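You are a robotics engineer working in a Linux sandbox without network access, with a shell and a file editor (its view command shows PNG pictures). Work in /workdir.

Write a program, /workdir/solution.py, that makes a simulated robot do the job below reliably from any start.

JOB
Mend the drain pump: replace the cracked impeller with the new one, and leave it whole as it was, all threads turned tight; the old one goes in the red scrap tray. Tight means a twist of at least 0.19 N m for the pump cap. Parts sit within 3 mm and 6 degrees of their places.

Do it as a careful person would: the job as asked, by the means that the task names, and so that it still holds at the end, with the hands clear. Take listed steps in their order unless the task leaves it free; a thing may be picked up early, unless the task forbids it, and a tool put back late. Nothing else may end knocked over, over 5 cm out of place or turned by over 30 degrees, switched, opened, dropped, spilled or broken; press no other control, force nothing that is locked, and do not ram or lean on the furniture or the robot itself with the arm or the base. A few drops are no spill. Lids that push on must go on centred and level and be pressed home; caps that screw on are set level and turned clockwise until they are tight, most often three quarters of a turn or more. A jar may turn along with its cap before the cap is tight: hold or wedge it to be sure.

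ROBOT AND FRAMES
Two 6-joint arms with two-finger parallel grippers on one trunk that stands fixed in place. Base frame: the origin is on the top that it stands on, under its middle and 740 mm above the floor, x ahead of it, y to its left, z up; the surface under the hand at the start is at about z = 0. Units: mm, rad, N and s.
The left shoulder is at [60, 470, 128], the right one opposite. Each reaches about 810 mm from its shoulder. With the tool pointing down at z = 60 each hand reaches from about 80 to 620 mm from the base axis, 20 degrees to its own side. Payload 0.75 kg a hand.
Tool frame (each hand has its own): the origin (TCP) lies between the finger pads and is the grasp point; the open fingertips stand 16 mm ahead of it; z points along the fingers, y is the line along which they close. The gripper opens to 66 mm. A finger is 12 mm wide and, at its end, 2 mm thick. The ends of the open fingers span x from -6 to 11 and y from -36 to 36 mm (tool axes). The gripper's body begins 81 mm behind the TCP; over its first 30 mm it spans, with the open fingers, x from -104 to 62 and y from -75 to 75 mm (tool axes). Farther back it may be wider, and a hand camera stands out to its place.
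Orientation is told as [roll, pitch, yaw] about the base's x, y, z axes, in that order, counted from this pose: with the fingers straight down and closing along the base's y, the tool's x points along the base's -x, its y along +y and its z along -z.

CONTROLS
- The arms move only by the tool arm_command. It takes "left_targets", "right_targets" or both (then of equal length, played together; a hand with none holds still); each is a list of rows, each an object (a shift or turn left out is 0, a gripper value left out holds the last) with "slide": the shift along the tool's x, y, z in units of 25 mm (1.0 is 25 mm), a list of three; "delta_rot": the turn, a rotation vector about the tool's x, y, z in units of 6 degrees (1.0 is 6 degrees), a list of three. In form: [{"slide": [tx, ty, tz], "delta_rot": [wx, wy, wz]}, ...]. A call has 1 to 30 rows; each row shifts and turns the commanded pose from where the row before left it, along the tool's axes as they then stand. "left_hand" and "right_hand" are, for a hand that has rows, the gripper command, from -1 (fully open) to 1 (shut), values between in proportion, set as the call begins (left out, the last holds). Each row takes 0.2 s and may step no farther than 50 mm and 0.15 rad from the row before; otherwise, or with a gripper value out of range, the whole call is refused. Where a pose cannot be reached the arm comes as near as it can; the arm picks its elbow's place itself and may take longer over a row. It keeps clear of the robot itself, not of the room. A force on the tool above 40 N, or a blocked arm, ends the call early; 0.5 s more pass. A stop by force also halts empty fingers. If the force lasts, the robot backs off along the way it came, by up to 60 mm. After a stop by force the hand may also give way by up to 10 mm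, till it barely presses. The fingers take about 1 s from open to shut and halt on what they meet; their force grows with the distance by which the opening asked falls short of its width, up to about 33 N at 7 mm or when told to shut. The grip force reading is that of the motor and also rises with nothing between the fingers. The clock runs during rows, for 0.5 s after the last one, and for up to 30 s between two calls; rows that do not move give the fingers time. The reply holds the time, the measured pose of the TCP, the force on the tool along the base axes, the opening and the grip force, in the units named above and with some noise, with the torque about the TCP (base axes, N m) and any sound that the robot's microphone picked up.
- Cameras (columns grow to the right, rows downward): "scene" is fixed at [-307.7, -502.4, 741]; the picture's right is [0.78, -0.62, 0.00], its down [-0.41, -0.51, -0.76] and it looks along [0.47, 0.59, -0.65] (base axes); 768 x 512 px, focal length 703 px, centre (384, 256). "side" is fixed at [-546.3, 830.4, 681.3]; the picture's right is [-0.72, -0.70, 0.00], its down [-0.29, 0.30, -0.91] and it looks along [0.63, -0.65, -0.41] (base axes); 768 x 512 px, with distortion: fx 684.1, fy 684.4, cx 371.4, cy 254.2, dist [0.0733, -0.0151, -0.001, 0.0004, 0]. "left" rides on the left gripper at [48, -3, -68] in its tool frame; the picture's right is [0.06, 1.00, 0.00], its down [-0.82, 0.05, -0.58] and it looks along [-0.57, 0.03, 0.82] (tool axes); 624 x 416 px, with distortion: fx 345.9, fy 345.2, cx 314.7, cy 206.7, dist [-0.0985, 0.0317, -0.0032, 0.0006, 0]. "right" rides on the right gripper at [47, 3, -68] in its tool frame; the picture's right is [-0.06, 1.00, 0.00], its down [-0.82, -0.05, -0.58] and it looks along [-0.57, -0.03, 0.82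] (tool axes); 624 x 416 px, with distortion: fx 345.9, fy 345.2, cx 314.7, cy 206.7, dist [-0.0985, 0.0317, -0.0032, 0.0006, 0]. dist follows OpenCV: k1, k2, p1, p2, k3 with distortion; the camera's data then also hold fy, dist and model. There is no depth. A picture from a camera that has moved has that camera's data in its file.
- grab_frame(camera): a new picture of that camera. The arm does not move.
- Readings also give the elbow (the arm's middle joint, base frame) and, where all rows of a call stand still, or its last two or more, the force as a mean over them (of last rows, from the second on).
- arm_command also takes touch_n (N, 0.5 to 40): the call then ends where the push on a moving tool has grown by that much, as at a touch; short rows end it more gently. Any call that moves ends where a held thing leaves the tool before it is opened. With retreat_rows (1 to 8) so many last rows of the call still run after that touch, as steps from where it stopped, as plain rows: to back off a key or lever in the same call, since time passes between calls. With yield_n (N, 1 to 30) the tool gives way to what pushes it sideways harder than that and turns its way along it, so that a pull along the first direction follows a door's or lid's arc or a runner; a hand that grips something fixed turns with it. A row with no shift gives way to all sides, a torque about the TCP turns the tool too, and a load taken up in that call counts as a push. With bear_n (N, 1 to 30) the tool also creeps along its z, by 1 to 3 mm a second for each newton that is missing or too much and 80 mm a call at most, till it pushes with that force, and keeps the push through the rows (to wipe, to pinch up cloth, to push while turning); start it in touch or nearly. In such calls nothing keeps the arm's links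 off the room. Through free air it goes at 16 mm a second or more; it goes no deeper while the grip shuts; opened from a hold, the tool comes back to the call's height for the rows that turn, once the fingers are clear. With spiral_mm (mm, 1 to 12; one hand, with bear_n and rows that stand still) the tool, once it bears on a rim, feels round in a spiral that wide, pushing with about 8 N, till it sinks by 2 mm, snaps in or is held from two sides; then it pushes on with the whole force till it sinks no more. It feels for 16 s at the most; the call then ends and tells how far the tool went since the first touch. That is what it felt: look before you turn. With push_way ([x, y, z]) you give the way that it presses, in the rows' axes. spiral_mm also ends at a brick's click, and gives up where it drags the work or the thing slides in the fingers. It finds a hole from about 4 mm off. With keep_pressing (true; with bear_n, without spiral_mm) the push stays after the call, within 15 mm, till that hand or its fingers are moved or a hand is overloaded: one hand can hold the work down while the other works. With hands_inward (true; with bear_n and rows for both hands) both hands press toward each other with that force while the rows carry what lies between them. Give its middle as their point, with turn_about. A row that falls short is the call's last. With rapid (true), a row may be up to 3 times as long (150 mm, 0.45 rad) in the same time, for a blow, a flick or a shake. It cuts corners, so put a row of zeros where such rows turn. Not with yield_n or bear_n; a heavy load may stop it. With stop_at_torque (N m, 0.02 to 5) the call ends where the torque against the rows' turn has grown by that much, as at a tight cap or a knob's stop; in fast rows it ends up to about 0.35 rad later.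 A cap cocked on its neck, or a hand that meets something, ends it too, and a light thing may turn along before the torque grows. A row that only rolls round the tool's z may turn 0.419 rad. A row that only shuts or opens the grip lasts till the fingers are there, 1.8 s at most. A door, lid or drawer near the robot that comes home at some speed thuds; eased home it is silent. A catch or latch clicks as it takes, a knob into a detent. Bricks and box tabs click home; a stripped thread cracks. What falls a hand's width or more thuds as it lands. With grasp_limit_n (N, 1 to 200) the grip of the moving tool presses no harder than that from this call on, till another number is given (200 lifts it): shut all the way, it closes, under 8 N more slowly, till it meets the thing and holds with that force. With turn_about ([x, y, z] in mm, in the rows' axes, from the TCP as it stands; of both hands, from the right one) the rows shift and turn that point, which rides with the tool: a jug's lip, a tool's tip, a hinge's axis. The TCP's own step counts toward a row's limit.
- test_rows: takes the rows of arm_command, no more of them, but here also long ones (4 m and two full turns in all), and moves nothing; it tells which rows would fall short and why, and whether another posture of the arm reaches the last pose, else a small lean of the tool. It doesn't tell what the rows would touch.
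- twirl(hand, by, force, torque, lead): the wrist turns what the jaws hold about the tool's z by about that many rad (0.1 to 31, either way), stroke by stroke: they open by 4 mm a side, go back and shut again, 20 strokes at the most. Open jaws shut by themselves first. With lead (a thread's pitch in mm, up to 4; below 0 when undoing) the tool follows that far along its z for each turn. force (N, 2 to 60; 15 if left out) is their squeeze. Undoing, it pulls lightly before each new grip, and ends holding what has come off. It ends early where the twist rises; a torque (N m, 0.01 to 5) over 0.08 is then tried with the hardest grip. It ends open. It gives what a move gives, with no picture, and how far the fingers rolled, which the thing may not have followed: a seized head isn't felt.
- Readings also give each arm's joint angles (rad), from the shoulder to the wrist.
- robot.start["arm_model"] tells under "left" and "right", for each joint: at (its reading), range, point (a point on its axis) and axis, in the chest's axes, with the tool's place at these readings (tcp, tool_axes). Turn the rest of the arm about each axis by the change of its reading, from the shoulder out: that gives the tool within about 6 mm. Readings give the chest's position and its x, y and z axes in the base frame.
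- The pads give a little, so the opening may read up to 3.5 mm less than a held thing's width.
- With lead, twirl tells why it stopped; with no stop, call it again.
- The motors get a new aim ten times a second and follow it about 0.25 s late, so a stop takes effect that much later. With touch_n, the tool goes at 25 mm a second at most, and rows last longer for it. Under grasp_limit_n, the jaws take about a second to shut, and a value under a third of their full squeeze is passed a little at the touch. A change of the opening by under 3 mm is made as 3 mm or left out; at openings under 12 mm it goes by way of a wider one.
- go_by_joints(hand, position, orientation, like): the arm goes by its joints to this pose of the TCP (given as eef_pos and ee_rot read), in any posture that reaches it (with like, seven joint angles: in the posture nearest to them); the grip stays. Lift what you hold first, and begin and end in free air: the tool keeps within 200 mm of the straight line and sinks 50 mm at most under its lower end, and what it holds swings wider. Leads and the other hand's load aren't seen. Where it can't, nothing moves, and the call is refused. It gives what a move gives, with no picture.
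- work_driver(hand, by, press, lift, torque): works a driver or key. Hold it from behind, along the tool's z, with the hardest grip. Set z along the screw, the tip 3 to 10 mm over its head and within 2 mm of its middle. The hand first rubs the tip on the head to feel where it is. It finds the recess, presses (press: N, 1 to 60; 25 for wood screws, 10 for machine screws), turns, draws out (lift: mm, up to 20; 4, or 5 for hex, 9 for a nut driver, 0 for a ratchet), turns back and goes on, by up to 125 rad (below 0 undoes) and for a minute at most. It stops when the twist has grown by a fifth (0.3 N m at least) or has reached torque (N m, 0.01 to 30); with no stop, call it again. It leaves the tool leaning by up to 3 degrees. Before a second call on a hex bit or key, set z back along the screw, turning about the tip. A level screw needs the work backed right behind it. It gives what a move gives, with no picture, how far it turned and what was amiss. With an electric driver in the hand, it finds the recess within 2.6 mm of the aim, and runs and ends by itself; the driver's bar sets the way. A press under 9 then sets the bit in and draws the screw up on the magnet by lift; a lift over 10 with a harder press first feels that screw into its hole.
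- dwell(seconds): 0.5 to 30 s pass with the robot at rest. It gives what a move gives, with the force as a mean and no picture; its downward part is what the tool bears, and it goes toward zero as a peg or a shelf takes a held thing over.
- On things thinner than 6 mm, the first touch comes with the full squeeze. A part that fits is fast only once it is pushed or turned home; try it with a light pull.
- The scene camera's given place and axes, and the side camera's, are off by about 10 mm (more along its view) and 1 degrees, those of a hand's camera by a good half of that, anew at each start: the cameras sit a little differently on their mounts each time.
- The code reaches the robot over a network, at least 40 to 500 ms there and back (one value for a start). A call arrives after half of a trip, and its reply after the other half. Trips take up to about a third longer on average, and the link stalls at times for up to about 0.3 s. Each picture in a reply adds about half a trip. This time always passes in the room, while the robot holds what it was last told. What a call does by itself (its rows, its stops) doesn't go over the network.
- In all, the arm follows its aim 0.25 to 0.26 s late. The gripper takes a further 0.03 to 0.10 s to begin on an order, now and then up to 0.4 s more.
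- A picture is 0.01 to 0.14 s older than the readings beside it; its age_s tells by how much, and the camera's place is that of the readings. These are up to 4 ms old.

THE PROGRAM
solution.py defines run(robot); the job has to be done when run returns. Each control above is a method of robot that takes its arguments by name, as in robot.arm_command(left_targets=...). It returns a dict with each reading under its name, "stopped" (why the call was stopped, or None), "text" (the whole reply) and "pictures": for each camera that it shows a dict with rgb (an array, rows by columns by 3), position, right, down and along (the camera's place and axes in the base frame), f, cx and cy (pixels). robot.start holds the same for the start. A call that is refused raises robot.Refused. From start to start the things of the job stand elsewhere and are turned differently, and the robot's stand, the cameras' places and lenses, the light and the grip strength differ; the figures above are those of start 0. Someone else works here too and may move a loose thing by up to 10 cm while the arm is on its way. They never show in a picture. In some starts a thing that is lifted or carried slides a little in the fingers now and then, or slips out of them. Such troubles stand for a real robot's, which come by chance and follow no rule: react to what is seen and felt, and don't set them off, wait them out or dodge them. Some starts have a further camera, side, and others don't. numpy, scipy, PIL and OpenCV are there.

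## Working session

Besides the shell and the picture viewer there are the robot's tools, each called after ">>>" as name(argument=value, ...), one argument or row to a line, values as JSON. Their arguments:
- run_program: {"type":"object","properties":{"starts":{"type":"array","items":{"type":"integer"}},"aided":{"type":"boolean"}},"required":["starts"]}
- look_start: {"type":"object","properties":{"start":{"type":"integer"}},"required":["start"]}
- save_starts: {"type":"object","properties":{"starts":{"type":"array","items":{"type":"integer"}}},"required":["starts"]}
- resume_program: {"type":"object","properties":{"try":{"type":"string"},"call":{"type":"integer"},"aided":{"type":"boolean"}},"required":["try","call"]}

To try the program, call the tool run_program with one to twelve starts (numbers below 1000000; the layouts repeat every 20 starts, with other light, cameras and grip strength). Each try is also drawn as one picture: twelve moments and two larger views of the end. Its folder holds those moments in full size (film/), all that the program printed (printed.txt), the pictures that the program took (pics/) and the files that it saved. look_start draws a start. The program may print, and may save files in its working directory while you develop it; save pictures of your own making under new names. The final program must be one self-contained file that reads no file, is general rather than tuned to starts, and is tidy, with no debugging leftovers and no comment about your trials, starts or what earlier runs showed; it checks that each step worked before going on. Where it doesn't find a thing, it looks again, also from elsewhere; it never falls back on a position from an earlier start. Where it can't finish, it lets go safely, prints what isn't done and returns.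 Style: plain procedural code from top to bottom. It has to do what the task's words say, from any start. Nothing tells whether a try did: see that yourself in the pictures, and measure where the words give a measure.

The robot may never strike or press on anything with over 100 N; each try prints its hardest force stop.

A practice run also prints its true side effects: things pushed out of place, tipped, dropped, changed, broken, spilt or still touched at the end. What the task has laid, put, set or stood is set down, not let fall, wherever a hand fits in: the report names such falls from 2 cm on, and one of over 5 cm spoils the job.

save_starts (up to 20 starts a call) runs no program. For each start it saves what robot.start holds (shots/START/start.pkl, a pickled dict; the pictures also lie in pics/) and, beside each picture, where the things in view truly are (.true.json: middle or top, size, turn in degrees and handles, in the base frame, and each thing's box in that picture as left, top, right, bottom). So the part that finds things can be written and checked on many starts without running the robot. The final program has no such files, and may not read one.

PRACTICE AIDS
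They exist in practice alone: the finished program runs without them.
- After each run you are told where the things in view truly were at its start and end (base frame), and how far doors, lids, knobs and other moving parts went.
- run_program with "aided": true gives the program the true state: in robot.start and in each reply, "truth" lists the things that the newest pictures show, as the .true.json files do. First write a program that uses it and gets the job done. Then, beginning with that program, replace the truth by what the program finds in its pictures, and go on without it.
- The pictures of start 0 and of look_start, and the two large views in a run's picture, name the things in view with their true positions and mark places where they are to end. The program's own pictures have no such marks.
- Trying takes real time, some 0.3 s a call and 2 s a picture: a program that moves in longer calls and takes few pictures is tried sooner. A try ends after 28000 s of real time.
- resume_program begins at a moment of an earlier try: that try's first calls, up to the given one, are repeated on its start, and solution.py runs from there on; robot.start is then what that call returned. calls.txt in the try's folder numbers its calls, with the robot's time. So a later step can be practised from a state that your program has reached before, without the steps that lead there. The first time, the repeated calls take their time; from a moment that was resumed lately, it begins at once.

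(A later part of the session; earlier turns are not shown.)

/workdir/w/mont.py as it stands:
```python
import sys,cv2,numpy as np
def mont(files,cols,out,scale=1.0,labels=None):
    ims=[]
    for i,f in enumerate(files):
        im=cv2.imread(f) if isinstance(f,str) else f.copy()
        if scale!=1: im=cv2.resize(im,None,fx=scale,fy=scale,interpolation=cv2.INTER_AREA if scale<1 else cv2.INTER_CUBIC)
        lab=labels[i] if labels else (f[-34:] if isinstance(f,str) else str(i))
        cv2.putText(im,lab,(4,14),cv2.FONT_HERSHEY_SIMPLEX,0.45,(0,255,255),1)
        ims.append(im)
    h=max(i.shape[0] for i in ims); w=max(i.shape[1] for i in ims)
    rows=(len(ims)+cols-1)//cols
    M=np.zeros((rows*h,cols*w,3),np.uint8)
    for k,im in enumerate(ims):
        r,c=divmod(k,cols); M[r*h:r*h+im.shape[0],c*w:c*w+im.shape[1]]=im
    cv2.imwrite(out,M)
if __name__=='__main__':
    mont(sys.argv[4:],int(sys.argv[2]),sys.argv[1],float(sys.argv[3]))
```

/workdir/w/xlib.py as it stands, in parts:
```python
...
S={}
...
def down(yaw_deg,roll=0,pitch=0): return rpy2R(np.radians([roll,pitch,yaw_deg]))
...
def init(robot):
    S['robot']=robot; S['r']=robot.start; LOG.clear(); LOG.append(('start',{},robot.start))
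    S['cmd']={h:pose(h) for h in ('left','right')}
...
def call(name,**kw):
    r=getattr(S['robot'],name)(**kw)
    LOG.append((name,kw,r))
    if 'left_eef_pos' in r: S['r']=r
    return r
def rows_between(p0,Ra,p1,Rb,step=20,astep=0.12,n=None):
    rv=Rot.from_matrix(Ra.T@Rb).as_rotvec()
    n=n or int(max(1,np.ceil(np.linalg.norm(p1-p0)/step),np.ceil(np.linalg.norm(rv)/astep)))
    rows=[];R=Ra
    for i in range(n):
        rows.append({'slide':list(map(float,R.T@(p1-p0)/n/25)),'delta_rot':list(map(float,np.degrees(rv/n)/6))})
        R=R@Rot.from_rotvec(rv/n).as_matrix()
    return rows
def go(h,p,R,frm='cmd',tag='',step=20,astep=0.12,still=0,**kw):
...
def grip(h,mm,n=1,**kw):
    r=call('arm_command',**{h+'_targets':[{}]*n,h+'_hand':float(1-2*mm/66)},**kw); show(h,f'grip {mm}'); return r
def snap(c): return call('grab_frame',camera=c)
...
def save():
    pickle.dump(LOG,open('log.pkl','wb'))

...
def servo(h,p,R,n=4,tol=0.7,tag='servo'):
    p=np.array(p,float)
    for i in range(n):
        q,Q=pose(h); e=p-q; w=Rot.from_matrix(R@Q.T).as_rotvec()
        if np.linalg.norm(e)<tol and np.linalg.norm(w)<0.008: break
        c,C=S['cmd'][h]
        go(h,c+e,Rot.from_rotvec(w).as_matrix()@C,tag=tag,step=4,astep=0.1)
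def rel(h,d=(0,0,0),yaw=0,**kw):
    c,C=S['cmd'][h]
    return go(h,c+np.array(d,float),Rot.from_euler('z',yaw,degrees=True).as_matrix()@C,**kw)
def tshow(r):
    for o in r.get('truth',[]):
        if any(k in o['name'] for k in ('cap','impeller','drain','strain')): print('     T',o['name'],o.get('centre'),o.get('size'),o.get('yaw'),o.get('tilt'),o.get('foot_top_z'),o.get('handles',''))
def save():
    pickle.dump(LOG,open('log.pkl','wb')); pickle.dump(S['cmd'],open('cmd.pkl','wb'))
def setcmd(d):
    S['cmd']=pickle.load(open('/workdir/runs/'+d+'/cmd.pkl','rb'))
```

>>> resume_program(
  try="runs/008_start0",
  call=179,
  aided=true,
)

```text
start 0: the program ran to its end; ended at 251 s after 21 calls; force stops 0; side effects: none; picture: runs/009_start0/film.png
truly, at the start (base frame, mm): drain pump middle [255.0, 39.0, 54.0], turned -66.0 degrees; new impeller middle [204.0, 296.0, 17.0], turned -108.0 degrees; pump cap middle [255.0, 39.0, 115.0], turned -66.0 degrees; pump scrap top [258.0, -250.0, 4.0], turned -70.0 degrees; pump leaflet middle [509.0, 132.0, 133.0], turned -95.0 degrees; red scrap tray middle [258.0, -250.0, 6.0], turned -70.0 degrees; green spares tray middle [258.0, 325.0, 6.0], turned -108.0 degrees
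truly, at the end (base frame, mm): drain pump middle [255.0, 55.0, 54.0], turned -59.0 degrees; new impeller middle [204.0, 296.0, 17.0], turned -108.0 degrees; coin strainer middle [255.0, 55.0, 97.0], turned -59.0 degrees; pump cap middle [283.0, 329.0, 21.0], turned 136.0 degrees; cracked impeller middle [255.0, 55.0, 73.0], turned -59.0 degrees; pump scrap top [258.0, -250.0, 4.0], turned -70.0 degrees; red scrap tray middle [258.0, -250.0, 6.0], turned -70.0 degrees; pump leaflet middle [509.0, 132.0, 133.0], turned -95.0 degrees; green spares tray middle [258.0, 325.0, 6.0], turned -108.0 degrees
 
     T new impeller [204.0, 296.0, 17.0] [48.0, 48.0, 26.0] -108.0 0 [4.0, 30.0] 
     T coin strainer [255.0, 55.0, 97.0] [70.0, 70.0, 18.0] -59.0 0 [88.0, 107.0] 
     T pump cap [290.0, 334.0, 21.0] [84.0, 84.0, 34.0] 136.0 0 [4.0, 38.0] [[290.0, 334.0, 29.0]]
[7] grip 35 t=237.5 left p=[294.7, 328.3, 35.8] rot=[  0.    -0.8  -39.99] F=[5.7, -2.9, 0.8] T=[-0.05, 0.05, -0.01] op=34.9 gf=0.0 
[8]  err=[-4.7  4.  -5.2] [0.53 0.98 0.06] t=238.7 left p=[289.7, 331.6, 90.3] rot=[ -0.23   0.29 -40.11] F=[1.2, -0.4, -4.6] T=[-0.06, -0.17, 0.01] op=34.9 gf=0.0 
     T drain pump [255.0, 55.0, 54.0] [160.0, 130.0, 108.0] -59.0 0 [0.0, 108.0] 
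     T new impeller [204.0, 296.0, 17.0] [48.0, 48.0, 26.0] -108.0 0 [4.0, 30.0] 
     T coin strainer [255.0, 55.0, 97.0] [70.0, 70.0, 18.0] -59.0 0 [88.0, 107.0] 
     T pump cap [283.0, 329.0, 21.0] [84.0, 84.0, 34.0] 136.0 0 [4.0, 38.0] [[283.0, 329.0, 29.0]]
[10]  err=[-2.   2.3 -4.8] [ 0.48  1.09 -0.12] t=240.9 left p=[288.0, 332.3, 215.2] rot=[ -0.69   0.97 -59.13] F=[1.7, -1.8, -3.0] T=[-0.03, -0.18, -0.02] op=34.9 gf=0.0 
[11]  err=[-2.25  1.9  -2.2 ] [ 0.64  0.05 -0.19] t=243.9 left p=[216.7, 116.9, 227.8] rot=[  0.29   0.57 -59.19] F=[-3.1, 6.2, -5.0] T=[-0.18, -0.03, -0.01] op=66.1 gf=0.0 
     T drain pump [255.0, 55.0, 54.0] [160.0, 130.0, 108.0] -59.0 0 [0.0, 108.0] 
     T new impeller [204.0, 296.0, 17.0] [48.0, 48.0, 26.0] -108.0 0 [4.0, 30.0] 
     T coin strainer [255.0, 55.0, 97.0] [70.0, 70.0, 18.0] -59.0 0 [88.0, 107.0] 
     T pump cap [283.0, 329.0, 21.0] [84.0, 84.0, 34.0] 136.0 0 [4.0, 38.0] [[283.0, 329.0, 29.0]]
     T cracked impeller [255.0, 55.0, 73.0] [48.0, 48.0, 26.0] -59.0 0 [60.0, 86.0] 
[13]  err=[-5.05  2.38 -1.8 ] [ 1.08  0.31 -0.13] t=245.5 left p=[234.5, 83.1, 178.2] rot=[  0.29   1.09 -59.13] F=[-3.2, 6.0, -1.9] T=[0.16, 0.17, 0.0] op=66.1 gf=0.1 
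[15]  err=[-6.2  2.5 -2.5] [ 1.08  0.31 -0.13] t=246.7 left p=[248.8, 57.5, 157.5] rot=[  0.29   1.09 -59.13] F=[-4.0, 6.4, -1.6] T=[0.17, 0.14, 0.01] op=66.1 gf=0.0 
[16] servo err=[-3.6  0.3  0.7] [ 0.53  0.12 -0.2 ] t=247.9 left p=[257.6, 52.8, 153.2] rot=[ -0.11  -0.57 -59.07] F=[0.1, -1.9, 3.1] T=[0.19, 0.05, 0.06] op=66.1 gf=0.1 
[17] servo err=[-2.2  0.2 -0.6] [ 0.53  0.12 -0.39] t=249.0 left p=[256.4, 54.9, 148.7] rot=[  0.     0.   -59.19] F=[0.5, -1.9, 2.6] T=[-0.01, -0.03, -0.02] op=66.1 gf=0.1 
[19] grip 30 t=250.4 left p=[255.9, 55.2, 147.7] rot=[ -0.11   0.11 -58.9 ] F=[1.2, -3.9, 2.4] T=[0.1, -0.02, -0.03] op=30.1 gf=0.1
```

```bash
cd /workdir; d=$(ls -d runs/*|tail -1); echo $d; tail -1 $d/calls.txt; ls $d/pics; python3 w/mont.py w/m1.png 3 1 $(ls $d/pics/*.png | grep -v "/000_" | tail -n 8 | grep left); head -c 1500 $d/printed.txt
```

```text
runs/009_start0
200 250.6 s grab_frame
218_side.json
218_side.png
220_side.json
220_side.png
225_left.json
225_left.png
228_left.json
228_left.png
231_left.json
231_left.png
233_left.json
233_left.png
238_left.json
238_left.png
240_left.json
240_left.png
241_scene.json
241_scene.png
[1]  err=[  1.    0.8 -13.7] [ 1.14  0.03 -0.21] t=227.2 left p=[253.9, 48.5, 195.4] rot=[  0.4    0.74 -39.53] F=[-0.8, 2.5, -4.2] T=[-0.1, -0.12, 0.0] op=13.0 gf=32.7 
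     T drain pump [255.0, 55.0, 54.0] [160.0, 130.0, 108.0] -59.0 0 [0.0, 108.0] 
     T new impeller [204.0, 296.0, 17.0] [48.0, 48.0, 26.0] -108.0 0 [4.0, 30.0] 
     T coin strainer [255.0, 55.0, 97.0] [70.0, 70.0, 18.0] -59.0 0 [88.0, 107.0] 
     T pump cap [249.0, 53.0, 179.0] [84.0, 84.0, 34.0] 138.0 1 [161.0, 197.0] [[249.0, 53.0, 187.0]]
[3]  err=[ 1.  -1.1 -7.6] [0.16 0.54 0.01] t=231.0 left p=[331.0, 328.9, 192.4] rot=[ -0.23   0.52 -39.99] F=[6.4, -3.8, 1.2] T=[0.13, 0.15, 0.01] op=13.0 gf=32.7 
[4]  err=[ 3.3  0.1 -0.8] [-0.33 -0.4   0.01] t=233.0 left p=[293.3, 330.1, 69.2] rot=[  0.    -0.52 -39.99] F=[0.6, -1.2, 2.0] T=[0.08, 0.13, -0.01] op=13.0 gf=33.0 
   !! stopped in row 13 (left hand): the force on the tool changed by as much as was asked; the commanded pose now lies on the row's line, as far along as the tool got []
[5]  err=[ 4.4 -2.4 15.5] [-0.52 -0.61 -0.16] t=236.3 left p=[294.4, 327.6, 35.5] rot=[  0.    -0.8  -40.16] F=[1.9, -1.0, 0.5] T=[-0.14, -0.16, -0.07] op=13.0 gf=32.8 ["stopped in row 13 (left hand): the force on the tool changed by as much as was asked; the commanded pose now lies on the row's line, as far along as the tool got"]
     T drain pump [255.0, 55.0, 54.0] [160.0, 130.0, 108.0] -59.0 0 [0.0, 108.0] 
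     T new impeller [204.0, 296.0, 17.0] [48.0, 48.0, 26.0] -10
```

View /workdir/w/m1.png

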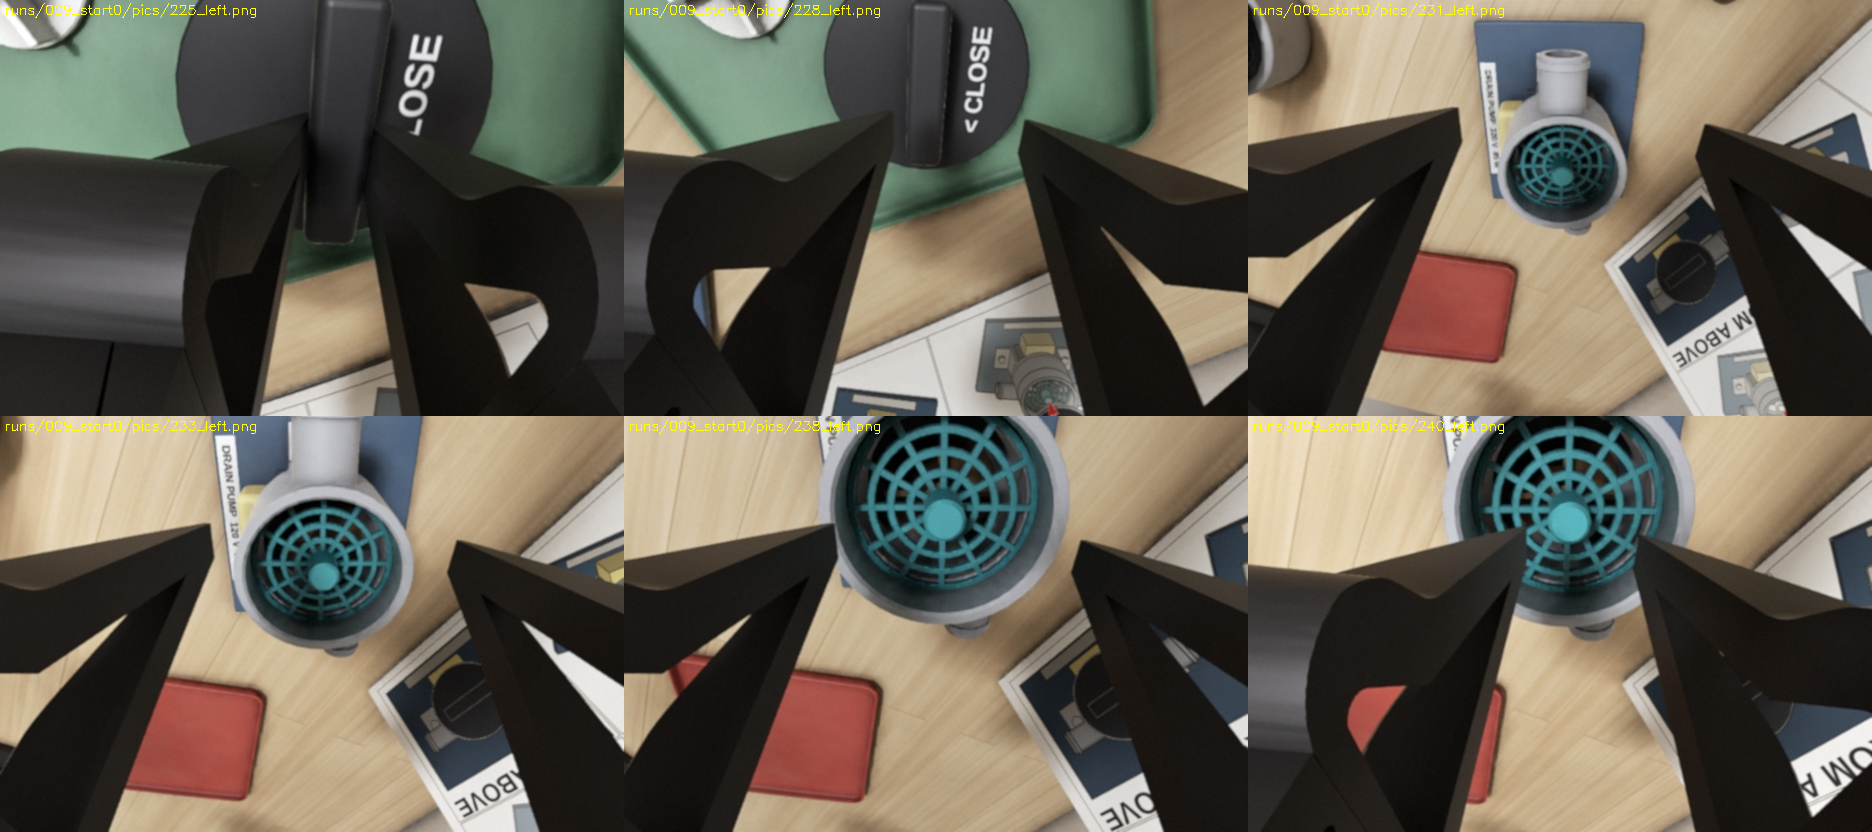

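```bash
cd /workdir; cat > w/e7.py <<'E'
def run(robot):
    init(robot)
    try:
        h='left'; setcmd('009_start0')
        d=np.array([np.cos(np.radians(-59)),np.sin(np.radians(-59)),0]); n=np.array([-d[1],d[0],0])
        c=np.array([255,55,0.])-1.5*n
        rel(h,(0,0,-25),step=4); servo(h,c+[0,0,122],down(-59),n=2); snap(h)
        rel(h,(0,0,-9),step=3); servo(h,c+[0,0,113],down(-59),n=2); snap(h)
        grip(h,0,3,grasp_limit_n=15); tshow(snap(h))
        rel(h,(0,0,25),step=3,tag='lift'); tshow(snap(h))
        rel(h,(0,0,40),step=10,tag='lift'); tshow(snap(h)); snap('side')
        go(h,[150,160,200],down(-59)); 
        go(h,[150,160,50],down(-59)); 
        go(h,[150,160,5],down(-59),step=3,touch_n=3); tshow(snap(h))
        grip(h,30); rel(h,(0,0,60)); tshow(snap(h))
        go(h,[150,160,220],down(-59))
        go(h,c-70*d+[0,0,230],down(-59),left_hand=-1); tshow(snap(h))
        go(h,c-30*d+[0,0,180],down(-59)); snap(h)
        go(h,c+[0,0,160],down(-59)); servo(h,c+[0,0,150],down(-59),n=2); snap(h)
        grip(h,26); rel(h,(0,0,-22),step=4); servo(h,c+[0,0,128],down(-59),n=2); snap(h); snap('scene')
    finally:
        save()
E
cat w/xlib.py w/e7.py > solution.py
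```

```text
(no output)
```

>>> resume_program(
  try="runs/009_start0",
  call=200,
  aided=true,
)

```text
start 0: the program ran to its end; ended at 289 s after 36 calls; force stops 0; side effects: none; picture: runs/010_start0/film.png
truly, at the start (base frame, mm): drain pump middle [255.0, 39.0, 54.0], turned -66.0 degrees; new impeller middle [204.0, 296.0, 17.0], turned -108.0 degrees; pump cap middle [255.0, 39.0, 115.0], turned -66.0 degrees; pump scrap top [258.0, -250.0, 4.0], turned -70.0 degrees; pump leaflet middle [509.0, 132.0, 133.0], turned -95.0 degrees; red scrap tray middle [258.0, -250.0, 6.0], turned -70.0 degrees; green spares tray middle [258.0, 325.0, 6.0], turned -108.0 degrees
truly, at the end (base frame, mm): drain pump middle [255.0, 55.0, 54.0], turned -59.0 degrees; new impeller middle [204.0, 296.0, 17.0], turned -108.0 degrees; coin strainer middle [150.0, 163.0, 9.0], turned -60.0 degrees; pump cap middle [283.0, 329.0, 21.0], turned 136.0 degrees; cracked impeller middle [255.0, 55.0, 73.0], turned -59.0 degrees; pump scrap top [258.0, -250.0, 4.0], turned -70.0 degrees; pump leaflet middle [509.0, 132.0, 133.0], turned -95.0 degrees; red scrap tray middle [258.0, -250.0, 6.0], turned -70.0 degrees; green spares tray middle [258.0, 325.0, 6.0], turned -108.0 degrees
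-0.9, -4.5] T=[-0.14, -0.15, -0.02] op=30.1 gf=0.0 
     T drain pump [255.0, 55.0, 54.0] [160.0, 130.0, 108.0] -59.0 0 [0.0, 108.0] 
     T new impeller [204.0, 296.0, 17.0] [48.0, 48.0, 26.0] -108.0 0 [4.0, 30.0] 
     T coin strainer [150.0, 163.0, 9.0] [70.0, 70.0, 18.0] -60.0 0 [0.0, 19.0] 
     T pump cap [283.0, 329.0, 21.0] [84.0, 84.0, 34.0] 136.0 0 [4.0, 38.0] [[283.0, 329.0, 29.0]]
[22]  err=[-0.3  0.3 -6.8] [ 1.44  0.26 -0.14] t=275.9 left p=[149.7, 160.3, 213.2] rot=[  0.52   1.38 -59.13] F=[0.1, -1.2, -3.2] T=[-0.13, -0.12, -0.02] op=30.1 gf=0.2 
[23]  err=[-2.46  2.57 -0.9 ] [ 0.61  0.1  -0.13] t=277.5 left p=[215.2, 116.8, 229.1] rot=[  0.23   0.57 -59.13] F=[-3.6, 6.1, -3.1] T=[-0.17, -0.06, 0.0] op=66.1 gf=0.1 
     T drain pump [255.0, 55.0, 54.0] [160.0, 130.0, 108.0] -59.0 0 [0.0, 108.0] 
     T new impeller [204.0, 296.0, 17.0] [48.0, 48.0, 26.0] -108.0 0 [4.0, 30.0] 
     T coin strainer [150.0, 163.0, 9.0] [70.0, 70.0, 18.0] -60.0 0 [0.0, 19.0] 
     T pump cap [283.0, 329.0, 21.0] [84.0, 84.0, 34.0] 136.0 0 [4.0, 38.0] [[283.0, 329.0, 29.0]]
     T cracked impeller [255.0, 55.0, 73.0] [48.0, 48.0, 26.0] -59.0 0 [60.0, 86.0] 
[25]  err=[-1.86  4.36  1.7 ] [ 0.95  0.3  -0.13] t=279.1 left p=[236.4, 84.3, 181.7] rot=[  0.23   0.97 -59.13] F=[-3.7, 6.9, -2.1] T=[0.23, 0.08, 0.0] op=66.1 gf=0.1 
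[27]  err=[-2.61  4.47 -0.2 ] [ 0.95  0.3  -0.13] t=280.3 left p=[251.1, 58.7, 159.8] rot=[  0.23   0.97 -59.13] F=[-3.4, 7.8, -1.8] T=[0.15, 0.06, 0.0] op=66.1 gf=0.1 
[28] servo err=[-0.73  0.55  3.4 ] [ 0.25  0.15 -0.32] t=281.5 left p=[255.6, 50.3, 153.6] rot=[ -0.23  -0.69 -59.19] F=[0.1, 0.3, 2.5] T=[0.23, 0.03, -0.01] op=66.1 gf=0.0 
[29] servo err=[-0.24 -0.58  1.  ] [ 0.19  0.25 -0.22] t=282.5 left p=[254.2, 53.1, 147.6] rot=[ -0.11   0.   -58.9 ] F=[1.5, -3.6, 1.7] T=[0.01, -0.02, -0.01] op=66.1 gf=0.2 
[31] grip 26 t=285.3 left p=[254.5, 54.8, 144.9] rot=[ -0.11   0.29 -58.9 ] F=[2.2, -2.0, 2.0] T=[0.13, 0.06, 0.02] op=26.1 gf=0.0 
[32]  err=[-0.34  0.62  2.8 ] [-0.12  0.2  -0.22] t=287.1 left p=[254.1, 54.3, 127.4] rot=[ -0.23  -0.29 -58.9 ] F=[0.7, 0.0, 3.2] T=[0.19, 0.1, 0.02] op=26.1 gf=0.1 
[33] servo err=[0.24 0.79 1.4 ] [-0.32  0.21 -0.12] t=287.9 left p=[254.3, 54.4, 126.6] rot=[ -0.11  -0.17 -58.9 ] F=[0.1, 1.9, 2.2] T=[-0.09, 0.02, -0.01] op=26.1 gf=0.1 
[34] servo err=[-0.57  1.96 -1.2 ] [0.33 0.34 0.04] t=288.8 left p=[252.9, 55.4, 125.4] rot=[  0.23   0.63 -58.84] F=[-3.1, 8.1, -1.5] T=[-0.21, -0.01, 0.0] op=26.1 gf=0.1
```

```bash
cd /workdir; d=$(ls -d runs/*|tail -1); echo $d; tail -1 $d/calls.txt; python3 w/mont.py w/m1.png 4 0.8 $(ls $d/pics/*.png | grep  left | tail -n 11); grep -v "T drain\|T new\|T pump" $d/printed.txt | head -c 3500 
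```

```text
runs/010_start0
236 289.1 s grab_frame
[1]  err=[-2.6  0.7  0.9] [ 0.47  0.22 -0.11] t=252.7 left p=[256.0, 55.4, 125.2] rot=[ -0.11   0.   -58.9 ] F=[0.4, 0.0, 2.0] T=[0.14, 0.15, 0.01] op=30.1 gf=0.0 
[2] servo err=[-1.41  1.77  0.5 ] [ 0.31  0.26 -0.01] t=253.7 left p=[254.9, 55.3, 121.6] rot=[ -0.11  -0.11 -58.9 ] F=[0.7, -1.1, 2.7] T=[0.13, 0.15, 0.01] op=30.1 gf=0.1 
[3] servo err=[-1.93  1.75 -1.2 ] [0.41 0.31 0.1 ] t=254.6 left p=[253.2, 54.2, 120.3] rot=[  0.     0.11 -58.9 ] F=[-0.4, -0.2, 0.9] T=[-0.04, 0.06, 0.01] op=30.1 gf=0.0 
[5]  err=[-1.63  1.35  1.2 ] [0.16 0.29 0.1 ] t=255.9 left p=[253.5, 53.8, 113.7] rot=[ -0.11  -0.11 -58.9 ] F=[0.6, -1.2, 2.5] T=[0.14, 0.17, 0.0] op=30.1 gf=0.0 
[6] servo err=[-2.14  1.12  1.  ] [0.06 0.24 0.2 ] t=256.8 left p=[253.2, 54.0, 112.8] rot=[  0.    -0.11 -58.9 ] F=[0.2, -1.5, 3.3] T=[0.13, 0.13, 0.01] op=30.1 gf=0.0 
[8] grip 0 t=259.1 left p=[253.9, 54.3, 111.6] rot=[  0.17   0.11 -59.01] F=[-2.0, 3.7, 2.1] T=[-0.23, 0.04, -0.01] op=13.1 gf=14.0 
     T coin strainer [255.0, 55.0, 97.0] [70.0, 70.0, 18.0] -59.0 0 [88.0, 107.0] 
     T cracked impeller [255.0, 55.0, 73.0] [48.0, 48.0, 26.0] -59.0 0 [60.0, 86.0] 
[10] lift err=[ -2.04   2.32 -10.  ] [1.49 0.63 0.19] t=261.7 left p=[253.3, 55.2, 126.8] rot=[  0.4    1.32 -58.9 ] F=[0.1, -0.8, -4.6] T=[-0.22, -0.13, 0.04] op=13.0 gf=14.0 
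     T coin strainer [255.0, 56.0, 113.0] [70.0, 70.0, 18.0] -59.0 1 [103.0, 123.0] 
     T cracked impeller [255.0, 55.0, 73.0] [48.0, 48.0, 26.0] -59.0 0 [60.0, 86.0] 
[12] lift err=[ -1.34   1.62 -15.6 ] [2.24 0.95 0.31] t=263.4 left p=[254.0, 54.5, 161.2] rot=[  0.52   2.12 -58.79] F=[0.3, -1.7, -5.3] T=[-0.15, -0.06, 0.01] op=13.0 gf=14.0 
     T coin strainer [255.0, 55.0, 147.0] [70.0, 70.0, 18.0] -59.0 2 [137.0, 158.0] 
     T cracked impeller [255.0, 55.0, 73.0] [48.0, 48.0, 26.0] -59.0 0 [60.0, 86.0] 
[15]  err=[-0.7  0.6 -3.8] [ 0.85 -0.09 -0.02] t=265.9 left p=[149.3, 160.6, 196.2] rot=[  0.52   0.69 -59.01] F=[2.2, -7.4, 1.0] T=[-0.18, 0.01, -0.03] op=13.0 gf=13.8 
[16]  err=[-1.9  1.2  3. ] [ 0.34 -0.13 -0.07] t=268.1 left p=[148.1, 161.2, 53.0] rot=[  0.29   0.23 -59.07] F=[-0.3, -1.2, 2.6] T=[0.15, -0.01, 0.0] op=13.0 gf=14.2 
   !! stopped in row 12 (left hand): the force on the tool changed by as much as was asked; the commanded pose now lies on the row's line, as far along as the tool got []
[17]  err=[-2.1  1.5 17.9] [ 0.28 -0.03 -0.07] t=271.1 left p=[147.9, 161.5, 22.9] rot=[  0.17   0.23 -59.07] F=[0.1, 0.2, 0.3] T=[-0.27, -0.05, 0.0] op=13.0 gf=14.0 ["stopped in row 12 (left hand): the force on the tool changed by as much as was asked; the commanded pose now lies on the row's line, as far along as the tool got"]
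     T coin strainer [150.0, 163.0, 9.0] [70.0, 70.0, 18.0] -60.0 0 [0.0, 19.0] 
[19] grip 30 t=272.3 left p=[147.7, 162.0, 23.0] rot=[  0.17   0.4  -59.19] F=[-0.1, -2.3, -0.8] T=[-0.16, -0.12, -0.06] op=30.1 gf=0.1 
[20]  err=[-1.   4.4 -5.6] [1.   0.33 0.05] t=273.7 left p=[146.9, 165.9, 77.3] rot=[  0.4    1.26 -59.01] F=[0.3, -0.9, -4.5] T=[-0.14, -0.15, -0.02] op=30.1 gf=0.0 
     T coin strainer [150.0, 163.0, 9.0] [70.0, 70.0, 18.0] -60.0 0 [0.0, 19.0] 
[22]  err=[-0.3  0.3 -6.8] [ 1.44  0.26 -0.14] t=275.9 left p=[149.7, 160.3, 213.2] rot=[  0.52   1.38 -59.13] F=[0.1, -1.2, -3.2] T=[-0.13, -0.12, -0.02] op=30.1 gf=0.2 
[23]  err=[-2.46  2.57 -0.9 ] [ 0.61  0.1  -0.13] t=277.5 left p=[215.2, 116.8, 229.1] rot=[  0.23   0.57 -59.13] F=[-3.6, 6.1, -3.1] T=[-0.17, -0.06, 0.0] op=66.1 gf=0.1 
     T coin 
```

View /workdir/w/m1.png

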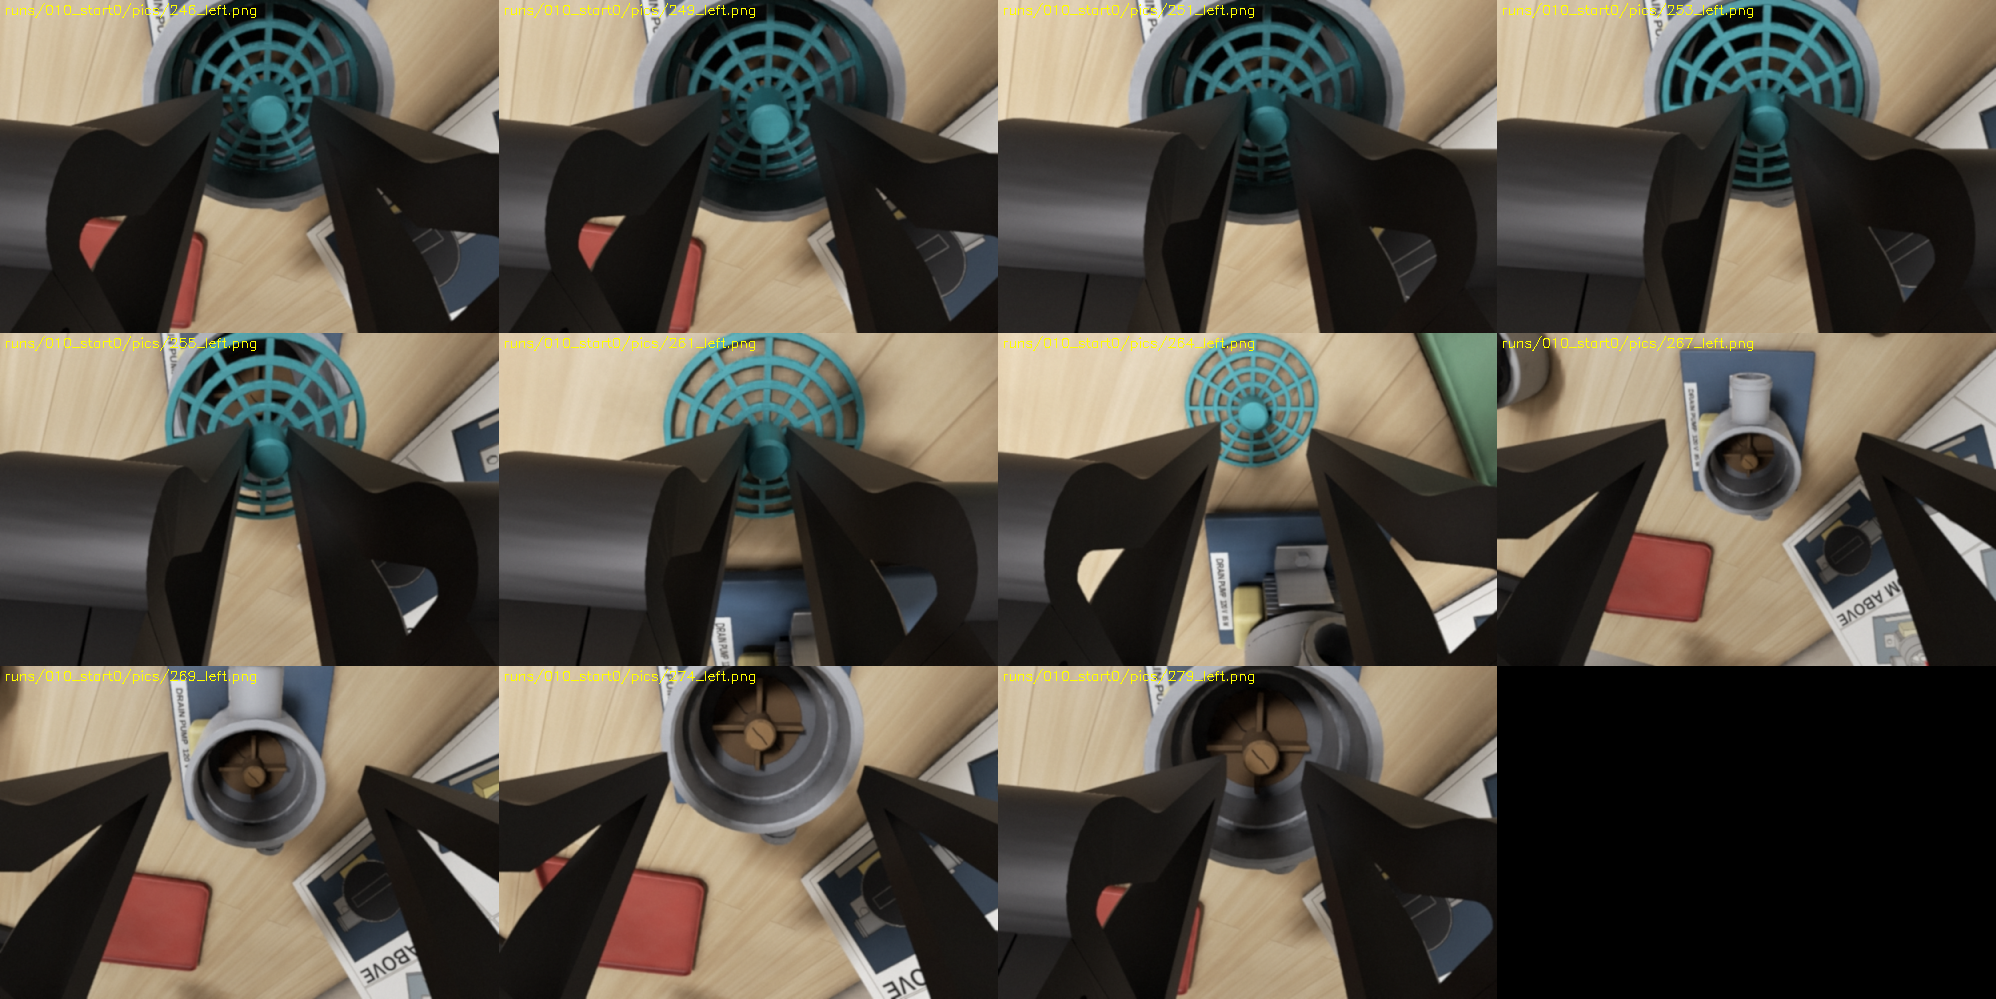

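```bash
cd /workdir; cat > w/e8.py <<'E'
def run(robot):
    init(robot)
    try:
        h='left'; setcmd('010_start0')
        d=np.array([np.cos(np.radians(-59)),np.sin(np.radians(-59)),0]); n=np.array([-d[1],d[0],0])
        c=np.array([255,55,0.])-1.5*n
        rel(h,(0,0,-22),step=3); servo(h,c+[0,0,102],down(-59),n=1); snap(h)
        rel(h,(0,0,-9),step=3); servo(h,c+[0,0,93.5],down(-59),n=1); snap(h); snap('side')
        grip(h,0,3,grasp_limit_n=30); tshow(snap(h))
        for k in range(8):
            rel(h,(0,0,3),step=1.5,tag='pull')
        tshow(snap(h))
        rel(h,(0,0,30),step=3,tag='lift'); tshow(snap(h))
        rel(h,(0,0,40),step=10,tag='lift'); tshow(snap(h)); snap('side')
        print(call('test_rows',left_targets=rows_between(*S['cmd'][h],np.array([258,-200,180.]),down(-73),n=1))['text'])
        go(h,[235,-190,180],down(-73)); snap(h)
        go(h,[235,-190,60],down(-73)); 
        go(h,[235,-190,10],down(-73),step=3,touch_n=3); tshow(snap(h))
        grip(h,30); rel(h,(0,0,60)); tshow(snap(h))
        go(h,[235,-190,200],down(-73))
        go(h,c-70*d+[0,0,230],down(-59),left_hand=-1); tshow(snap(h))
        go(h,c-30*d+[0,0,180],down(-59)); snap(h)
        go(h,c-20*d+[0,0,140],down(-59)); snap(h)
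        go(h,c-20*d+[0,0,140],down(30)); snap(h)
    finally:
        save()
E
cat w/xlib.py w/e8.py > solution.py
```

```text
(no output)
```

>>> resume_program(
  try="runs/010_start0",
  call=236,
  aided=true,
)

```text
start 0: the program ran to its end; ended at 328 s after 42 calls; force stops 0; side effects: pump worn was dropped, not set down; picture: runs/011_start0/film.png
truly, at the start (base frame, mm): drain pump middle [255.0, 39.0, 54.0], turned -66.0 degrees; new impeller middle [204.0, 296.0, 17.0], turned -108.0 degrees; pump cap middle [255.0, 39.0, 115.0], turned -66.0 degrees; pump scrap top [258.0, -250.0, 4.0], turned -70.0 degrees; pump leaflet middle [509.0, 132.0, 133.0], turned -95.0 degrees; red scrap tray middle [258.0, -250.0, 6.0], turned -70.0 degrees; green spares tray middle [258.0, 325.0, 6.0], turned -108.0 degrees
truly, at the end (base frame, mm): drain pump middle [255.0, 55.0, 54.0], turned -59.0 degrees; new impeller middle [204.0, 296.0, 17.0], turned -108.0 degrees; coin strainer middle [150.0, 163.0, 9.0], turned -60.0 degrees; pump cap middle [283.0, 329.0, 21.0], turned 136.0 degrees; cracked impeller middle [257.0, -75.0, 13.0], turned -33.0 degrees; pump scrap top [258.0, -250.0, 4.0], turned -70.0 degrees; red scrap tray middle [258.0, -250.0, 6.0], turned -70.0 degrees; pump leaflet middle [509.0, 132.0, 133.0], turned -95.0 degrees; green spares tray middle [258.0, 325.0, 6.0], turned -108.0 degrees
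1   0.52 -65.83] F=[-1.3, 2.3, 1.7] T=[0.11, 0.07, -0.07] op=30.4 gf=0.1 ['heard: thud']
   !! None ['left hand out of reach, approached as far as the arm can: row 1 (row 1: the arm is stretched; short by 17.0 mm and 0.0 rad)']
[32]  err=[  0.1  -0.3 -60. ] [0. 0. 0.] t=318.0 left p=[244.4, -57.7, 157.5] rot=[  0.11   0.52 -65.83] F=[-0.1, -0.6, 0.1] T=[-0.07, 0.03, -0.07] op=30.4 gf=0.0 ['left hand out of reach, approached as far as the arm can: row 1 (row 1: the arm is stretched; short by 17.0 mm and 0.0 rad)']
     T drain pump [255.0, 55.0, 54.0] [160.0, 130.0, 108.0] -59.0 0 [0.0, 108.0] 
     T new impeller [204.0, 296.0, 17.0] [48.0, 48.0, 26.0] -108.0 0 [4.0, 30.0] 
     T coin strainer [150.0, 163.0, 9.0] [70.0, 70.0, 18.0] -60.0 0 [0.0, 19.0] 
     T pump cap [283.0, 329.0, 21.0] [84.0, 84.0, 34.0] 136.0 0 [4.0, 38.0] [[283.0, 329.0, 29.0]]
     T cracked impeller [257.0, -75.0, 13.0] [48.0, 48.0, 26.0] -33.0 0 [0.0, 26.0] 
   !! None ['left hand out of reach, approached as far as the arm can: row 1 (row 1: the arm is stretched; short by 20.0 mm and 0.017 rad)']
[34]  err=[  9.4 132.3 -42.5] [0.52 0.07 7.17] t=318.9 left p=[244.4, -57.7, 157.5] rot=[  0.11   0.52 -65.83] F=[-0.4, -0.4, -0.2] T=[-0.18, 0.01, -0.03] op=30.4 gf=0.0 ['left hand out of reach, approached as far as the arm can: row 1 (row 1: the arm is stretched; short by 20.0 mm and 0.017 rad)']
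[35]  err=[-0.36 -0.73 -5.1 ] [ 0.15  0.09 -0.42] t=321.6 left p=[217.3, 113.5, 224.9] rot=[  0.     0.17 -59.42] F=[3.5, -8.6, 2.5] T=[0.02, -0.08, 0.01] op=65.5 gf=0.1 
     T drain pump [255.0, 55.0, 54.0] [160.0, 130.0, 108.0] -59.0 0 [0.0, 108.0] 
     T new impeller [204.0, 296.0, 17.0] [48.0, 48.0, 26.0] -108.0 0 [4.0, 30.0] 
     T coin strainer [150.0, 163.0, 9.0] [70.0, 70.0, 18.0] -60.0 0 [0.0, 19.0] 
     T pump cap [283.0, 329.0, 21.0] [84.0, 84.0, 34.0] 136.0 0 [4.0, 38.0] [[283.0, 329.0, 29.0]]
     T cracked impeller [257.0, -75.0, 13.0] [48.0, 48.0, 26.0] -33.0 0 [0.0, 26.0] 
[37]  err=[-4.66  3.96  0.  ] [-0.16  0.04 -0.3 ] t=323.2 left p=[233.6, 83.9, 180.0] rot=[ -0.11  -0.11 -59.3 ] F=[-3.4, 6.8, -2.2] T=[0.17, 0.09, -0.03] op=65.5 gf=0.0 
[39]  err=[-2.81  0.63  6.1 ] [-0.85 -0.37 -0.3 ] t=324.6 left p=[240.6, 72.0, 146.1] rot=[ -0.11  -0.92 -59.3 ] F=[-0.9, -0.5, 2.0] T=[0.15, 0.09, 0.01] op=65.5 gf=0.0 
[41]  err=[-1.61  1.83  2.  ] [-0.5  -0.16 -0.49] t=328.0 left p=[241.8, 73.2, 142.0] rot=[-0.52  0.11 29.51] F=[-2.7, 4.7, -1.2] T=[-0.16, -0.15, -0.03] op=65.5 gf=0.1
```

```bash
cd /workdir; d=$(ls -d runs/*|tail -1); echo $d; tail -1 $d/calls.txt; python3 w/mont.py w/m1.png 4 0.8 $(ls $d/pics/*.png | grep  left | tail -n 12); grep -v "T drain\|T new\|T pump\|T coin" $d/printed.txt | head -c 4700 
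```

```text
runs/011_start0
278 328.1 s grab_frame
[1]  err=[0.03 0.26 4.  ] [0.11 0.27 0.15] t=291.4 left p=[253.5, 53.7, 108.6] rot=[  0.17   0.4  -58.73] F=[0.5, -0.6, 2.9] T=[0.15, 0.15, 0.02] op=26.1 gf=0.1 
[2] servo err=[-0.39  0.24  2.4 ] [0.23 0.07 0.02] t=292.4 left p=[253.3, 54.2, 100.4] rot=[  0.23   0.   -59.13] F=[0.8, -2.0, 2.7] T=[0.16, 0.07, 0.01] op=26.1 gf=0.1 
[4]  err=[-0.39  0.24  4.6 ] [-0.03  0.05 -0.03] t=293.8 left p=[253.3, 54.2, 93.6] rot=[  0.11  -0.23 -59.19] F=[0.4, -0.9, 3.7] T=[0.18, 0.03, -0.02] op=26.1 gf=0.1 
[7] grip 0 t=295.7 left p=[253.5, 54.1, 92.8] rot=[  0.23  -0.11 -59.07] F=[0.1, 0.2, 4.9] T=[-0.04, 0.13, -0.01] op=13.7 gf=32.7 
     T cracked impeller [255.0, 55.0, 73.0] [48.0, 48.0, 26.0] -59.0 0 [60.0, 86.0] 
[9] pull err=[-0.19  0.64  0.9 ] [0.26 0.02 0.08] t=296.9 left p=[253.5, 54.6, 92.9] rot=[  0.29   0.   -59.07] F=[-3.1, 6.4, -1.3] T=[-0.24, -0.05, 0.02] op=13.7 gf=33.2 
[10] pull err=[-0.29  0.94 -1.5 ] [0.35 0.08 0.08] t=298.0 left p=[253.4, 54.9, 93.5] rot=[  0.29   0.11 -59.07] F=[-1.2, 4.1, -3.0] T=[-0.3, -0.1, 0.03] op=13.7 gf=32.8 
[11] pull err=[-0.19  0.64 -2.7 ] [0.5  0.17 0.02] t=299.0 left p=[253.5, 54.6, 95.3] rot=[  0.29   0.29 -59.13] F=[-1.7, 3.2, -2.6] T=[-0.26, -0.12, 0.01] op=13.7 gf=33.1 
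[12] pull err=[-0.39  0.74 -3.8 ] [0.6  0.23 0.08] t=300.0 left p=[253.3, 54.7, 97.2] rot=[  0.29   0.4  -59.07] F=[-1.3, 2.2, -3.1] T=[-0.28, -0.09, -0.01] op=13.7 gf=33.0 
[13] pull err=[-0.39  0.64 -4.8 ] [0.81 0.22 0.08] t=301.0 left p=[253.3, 54.6, 99.2] rot=[  0.4    0.57 -59.07] F=[-0.9, 0.7, -3.9] T=[-0.29, -0.13, 0.0] op=13.7 gf=33.4 
[14] pull err=[-0.29  0.64 -6.3 ] [0.9  0.28 0.08] t=302.0 left p=[253.4, 54.6, 100.7] rot=[  0.4    0.69 -59.07] F=[0.1, -1.3, -5.1] T=[-0.32, -0.12, -0.02] op=13.7 gf=33.0 
[15] pull err=[-0.09  0.54 -8.2 ] [0.9  0.28 0.08] t=303.1 left p=[253.6, 54.5, 101.8] rot=[  0.4    0.69 -59.07] F=[0.7, -1.9, -5.0] T=[-0.26, -0.15, 0.01] op=13.7 gf=33.5 
[16] pull err=[-0.79  1.44 -8.2 ] [1.35 0.54 0.08] t=304.1 left p=[252.9, 55.4, 104.8] rot=[  0.4    1.2  -59.07] F=[0.3, -0.2, -3.6] T=[-0.22, -0.09, -0.01] op=13.7 gf=32.9 
     T cracked impeller [254.0, 57.0, 85.0] [48.0, 48.0, 26.0] -59.0 1 [71.0, 99.0] 
[18] lift err=[ -0.59   2.44 -12.9 ] [2.04 0.83 0.08] t=306.9 left p=[253.1, 56.4, 130.1] rot=[  0.52   1.95 -59.07] F=[1.2, -1.6, -4.5] T=[-0.2, -0.07, 0.0] op=13.7 gf=33.6 
     T cracked impeller [254.0, 57.0, 110.0] [48.0, 48.0, 26.0] -58.0 2 [96.0, 125.0] 
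[20] lift err=[  0.31   0.74 -13.7 ] [2.   0.8  0.13] t=308.5 left p=[254.0, 54.7, 169.3] rot=[  0.52   1.89 -59.01] F=[0.3, -1.9, -4.7] T=[-0.17, -0.07, -0.02] op=13.7 gf=32.3 
     T cracked impeller [255.0, 56.0, 150.0] [48.0, 48.0, 26.0] -58.0 2 [136.0, 164.0] 
left hand would fall short: row 1 (row 1: the arm is stretched; short by 156.0 mm and 0.157 rad; no clear posture reaches the last pose from here)
   !! None ['left hand out of reach, approached as far as the arm can: row 6 (row 6: the arm is stretched; short by 12.0 mm and 0.017 rad)']
[24]  err=[ 10.9 143.9  -0.6] [0.68 0.14 8.31] t=310.7 left p=[245.9, -46.1, 179.4] rot=[  0.11   0.69 -64.69] F=[-1.6, 5.0, -0.3] T=[-0.15, -0.11, 0.02] op=13.5 gf=32.8 ['left hand out of reach, approached as far as the arm can: row 6 (row 6: the arm is stretched; short by 12.0 mm and 0.017 rad)']
   !! None ['left hand out of reach, approached as far as the arm can: row 1 (row 1: the arm is stretched; short by 15.0 mm and 0.017 rad)']
[26]  err=[ 10.2 142.5 118.1] [0.63 0.12 8.08] t=311.7 left p=[245.2, -47.5, 178.1] rot=[  0.11   0.63 -64.92] F=[-0.7, 1.3, 1.4] T=[0.2, 0.1, 0.0] op=13.5 gf=32.8 ['left hand out of reach, approached as far as the arm can: row 1 (row 1: the arm is stretched; short by 15.0 mm and 0.017 rad)']
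   !! None ['left hand out of reach, approached as far as the arm can: row 3 (row 3: the arm is stretched; short by 4.0 mm and 0.0 rad)']
[29]  err=[  9.3 132.6 147.5] [0.52 0.07 7.17] t=315.9 left p=[244.3, -57.4, 157.5] rot=[  0.11   0.52 -65.83] F=[-0.9, 3.5, 1.1] T=[0.13, 0.1, 0.01] op=13.5 gf=33.0 ['left hand out of reach, approached as far as the arm can: row 3 (row 3: the arm is stretched; short by 4.0 mm and 0.0 rad)']
     T cracked impeller [244.0, -57.0, 136.0] [48.0, 48.0, 26.0] -64.0 1 [123.0, 150.0] 
[31] grip 30 t=317.1 left p=[244.4, -57.7, 157.5] rot=[  0.11   0.52 -65.83] F=[-1.3, 2.3, 1.7] T=[0.11, 0.07, -0.07] op=30.4 gf=0.1 ['heard: thud']
   !! None ['left hand out of reach, approached as far as the arm can: row 1 (row 1: the arm is stretched; short by 17.0 mm and 0.0 rad)']
[32]  err=[  0.1  -0.3 -60. ] [0. 0. 0.] t=318.0 left p=[244.4, -57.7, 157.5] rot=[  0.11   0.52 -65.83] F=[-0.1, -0.6, 0.1] T=[-0.07, 0.03, -0.07] op=30.
```

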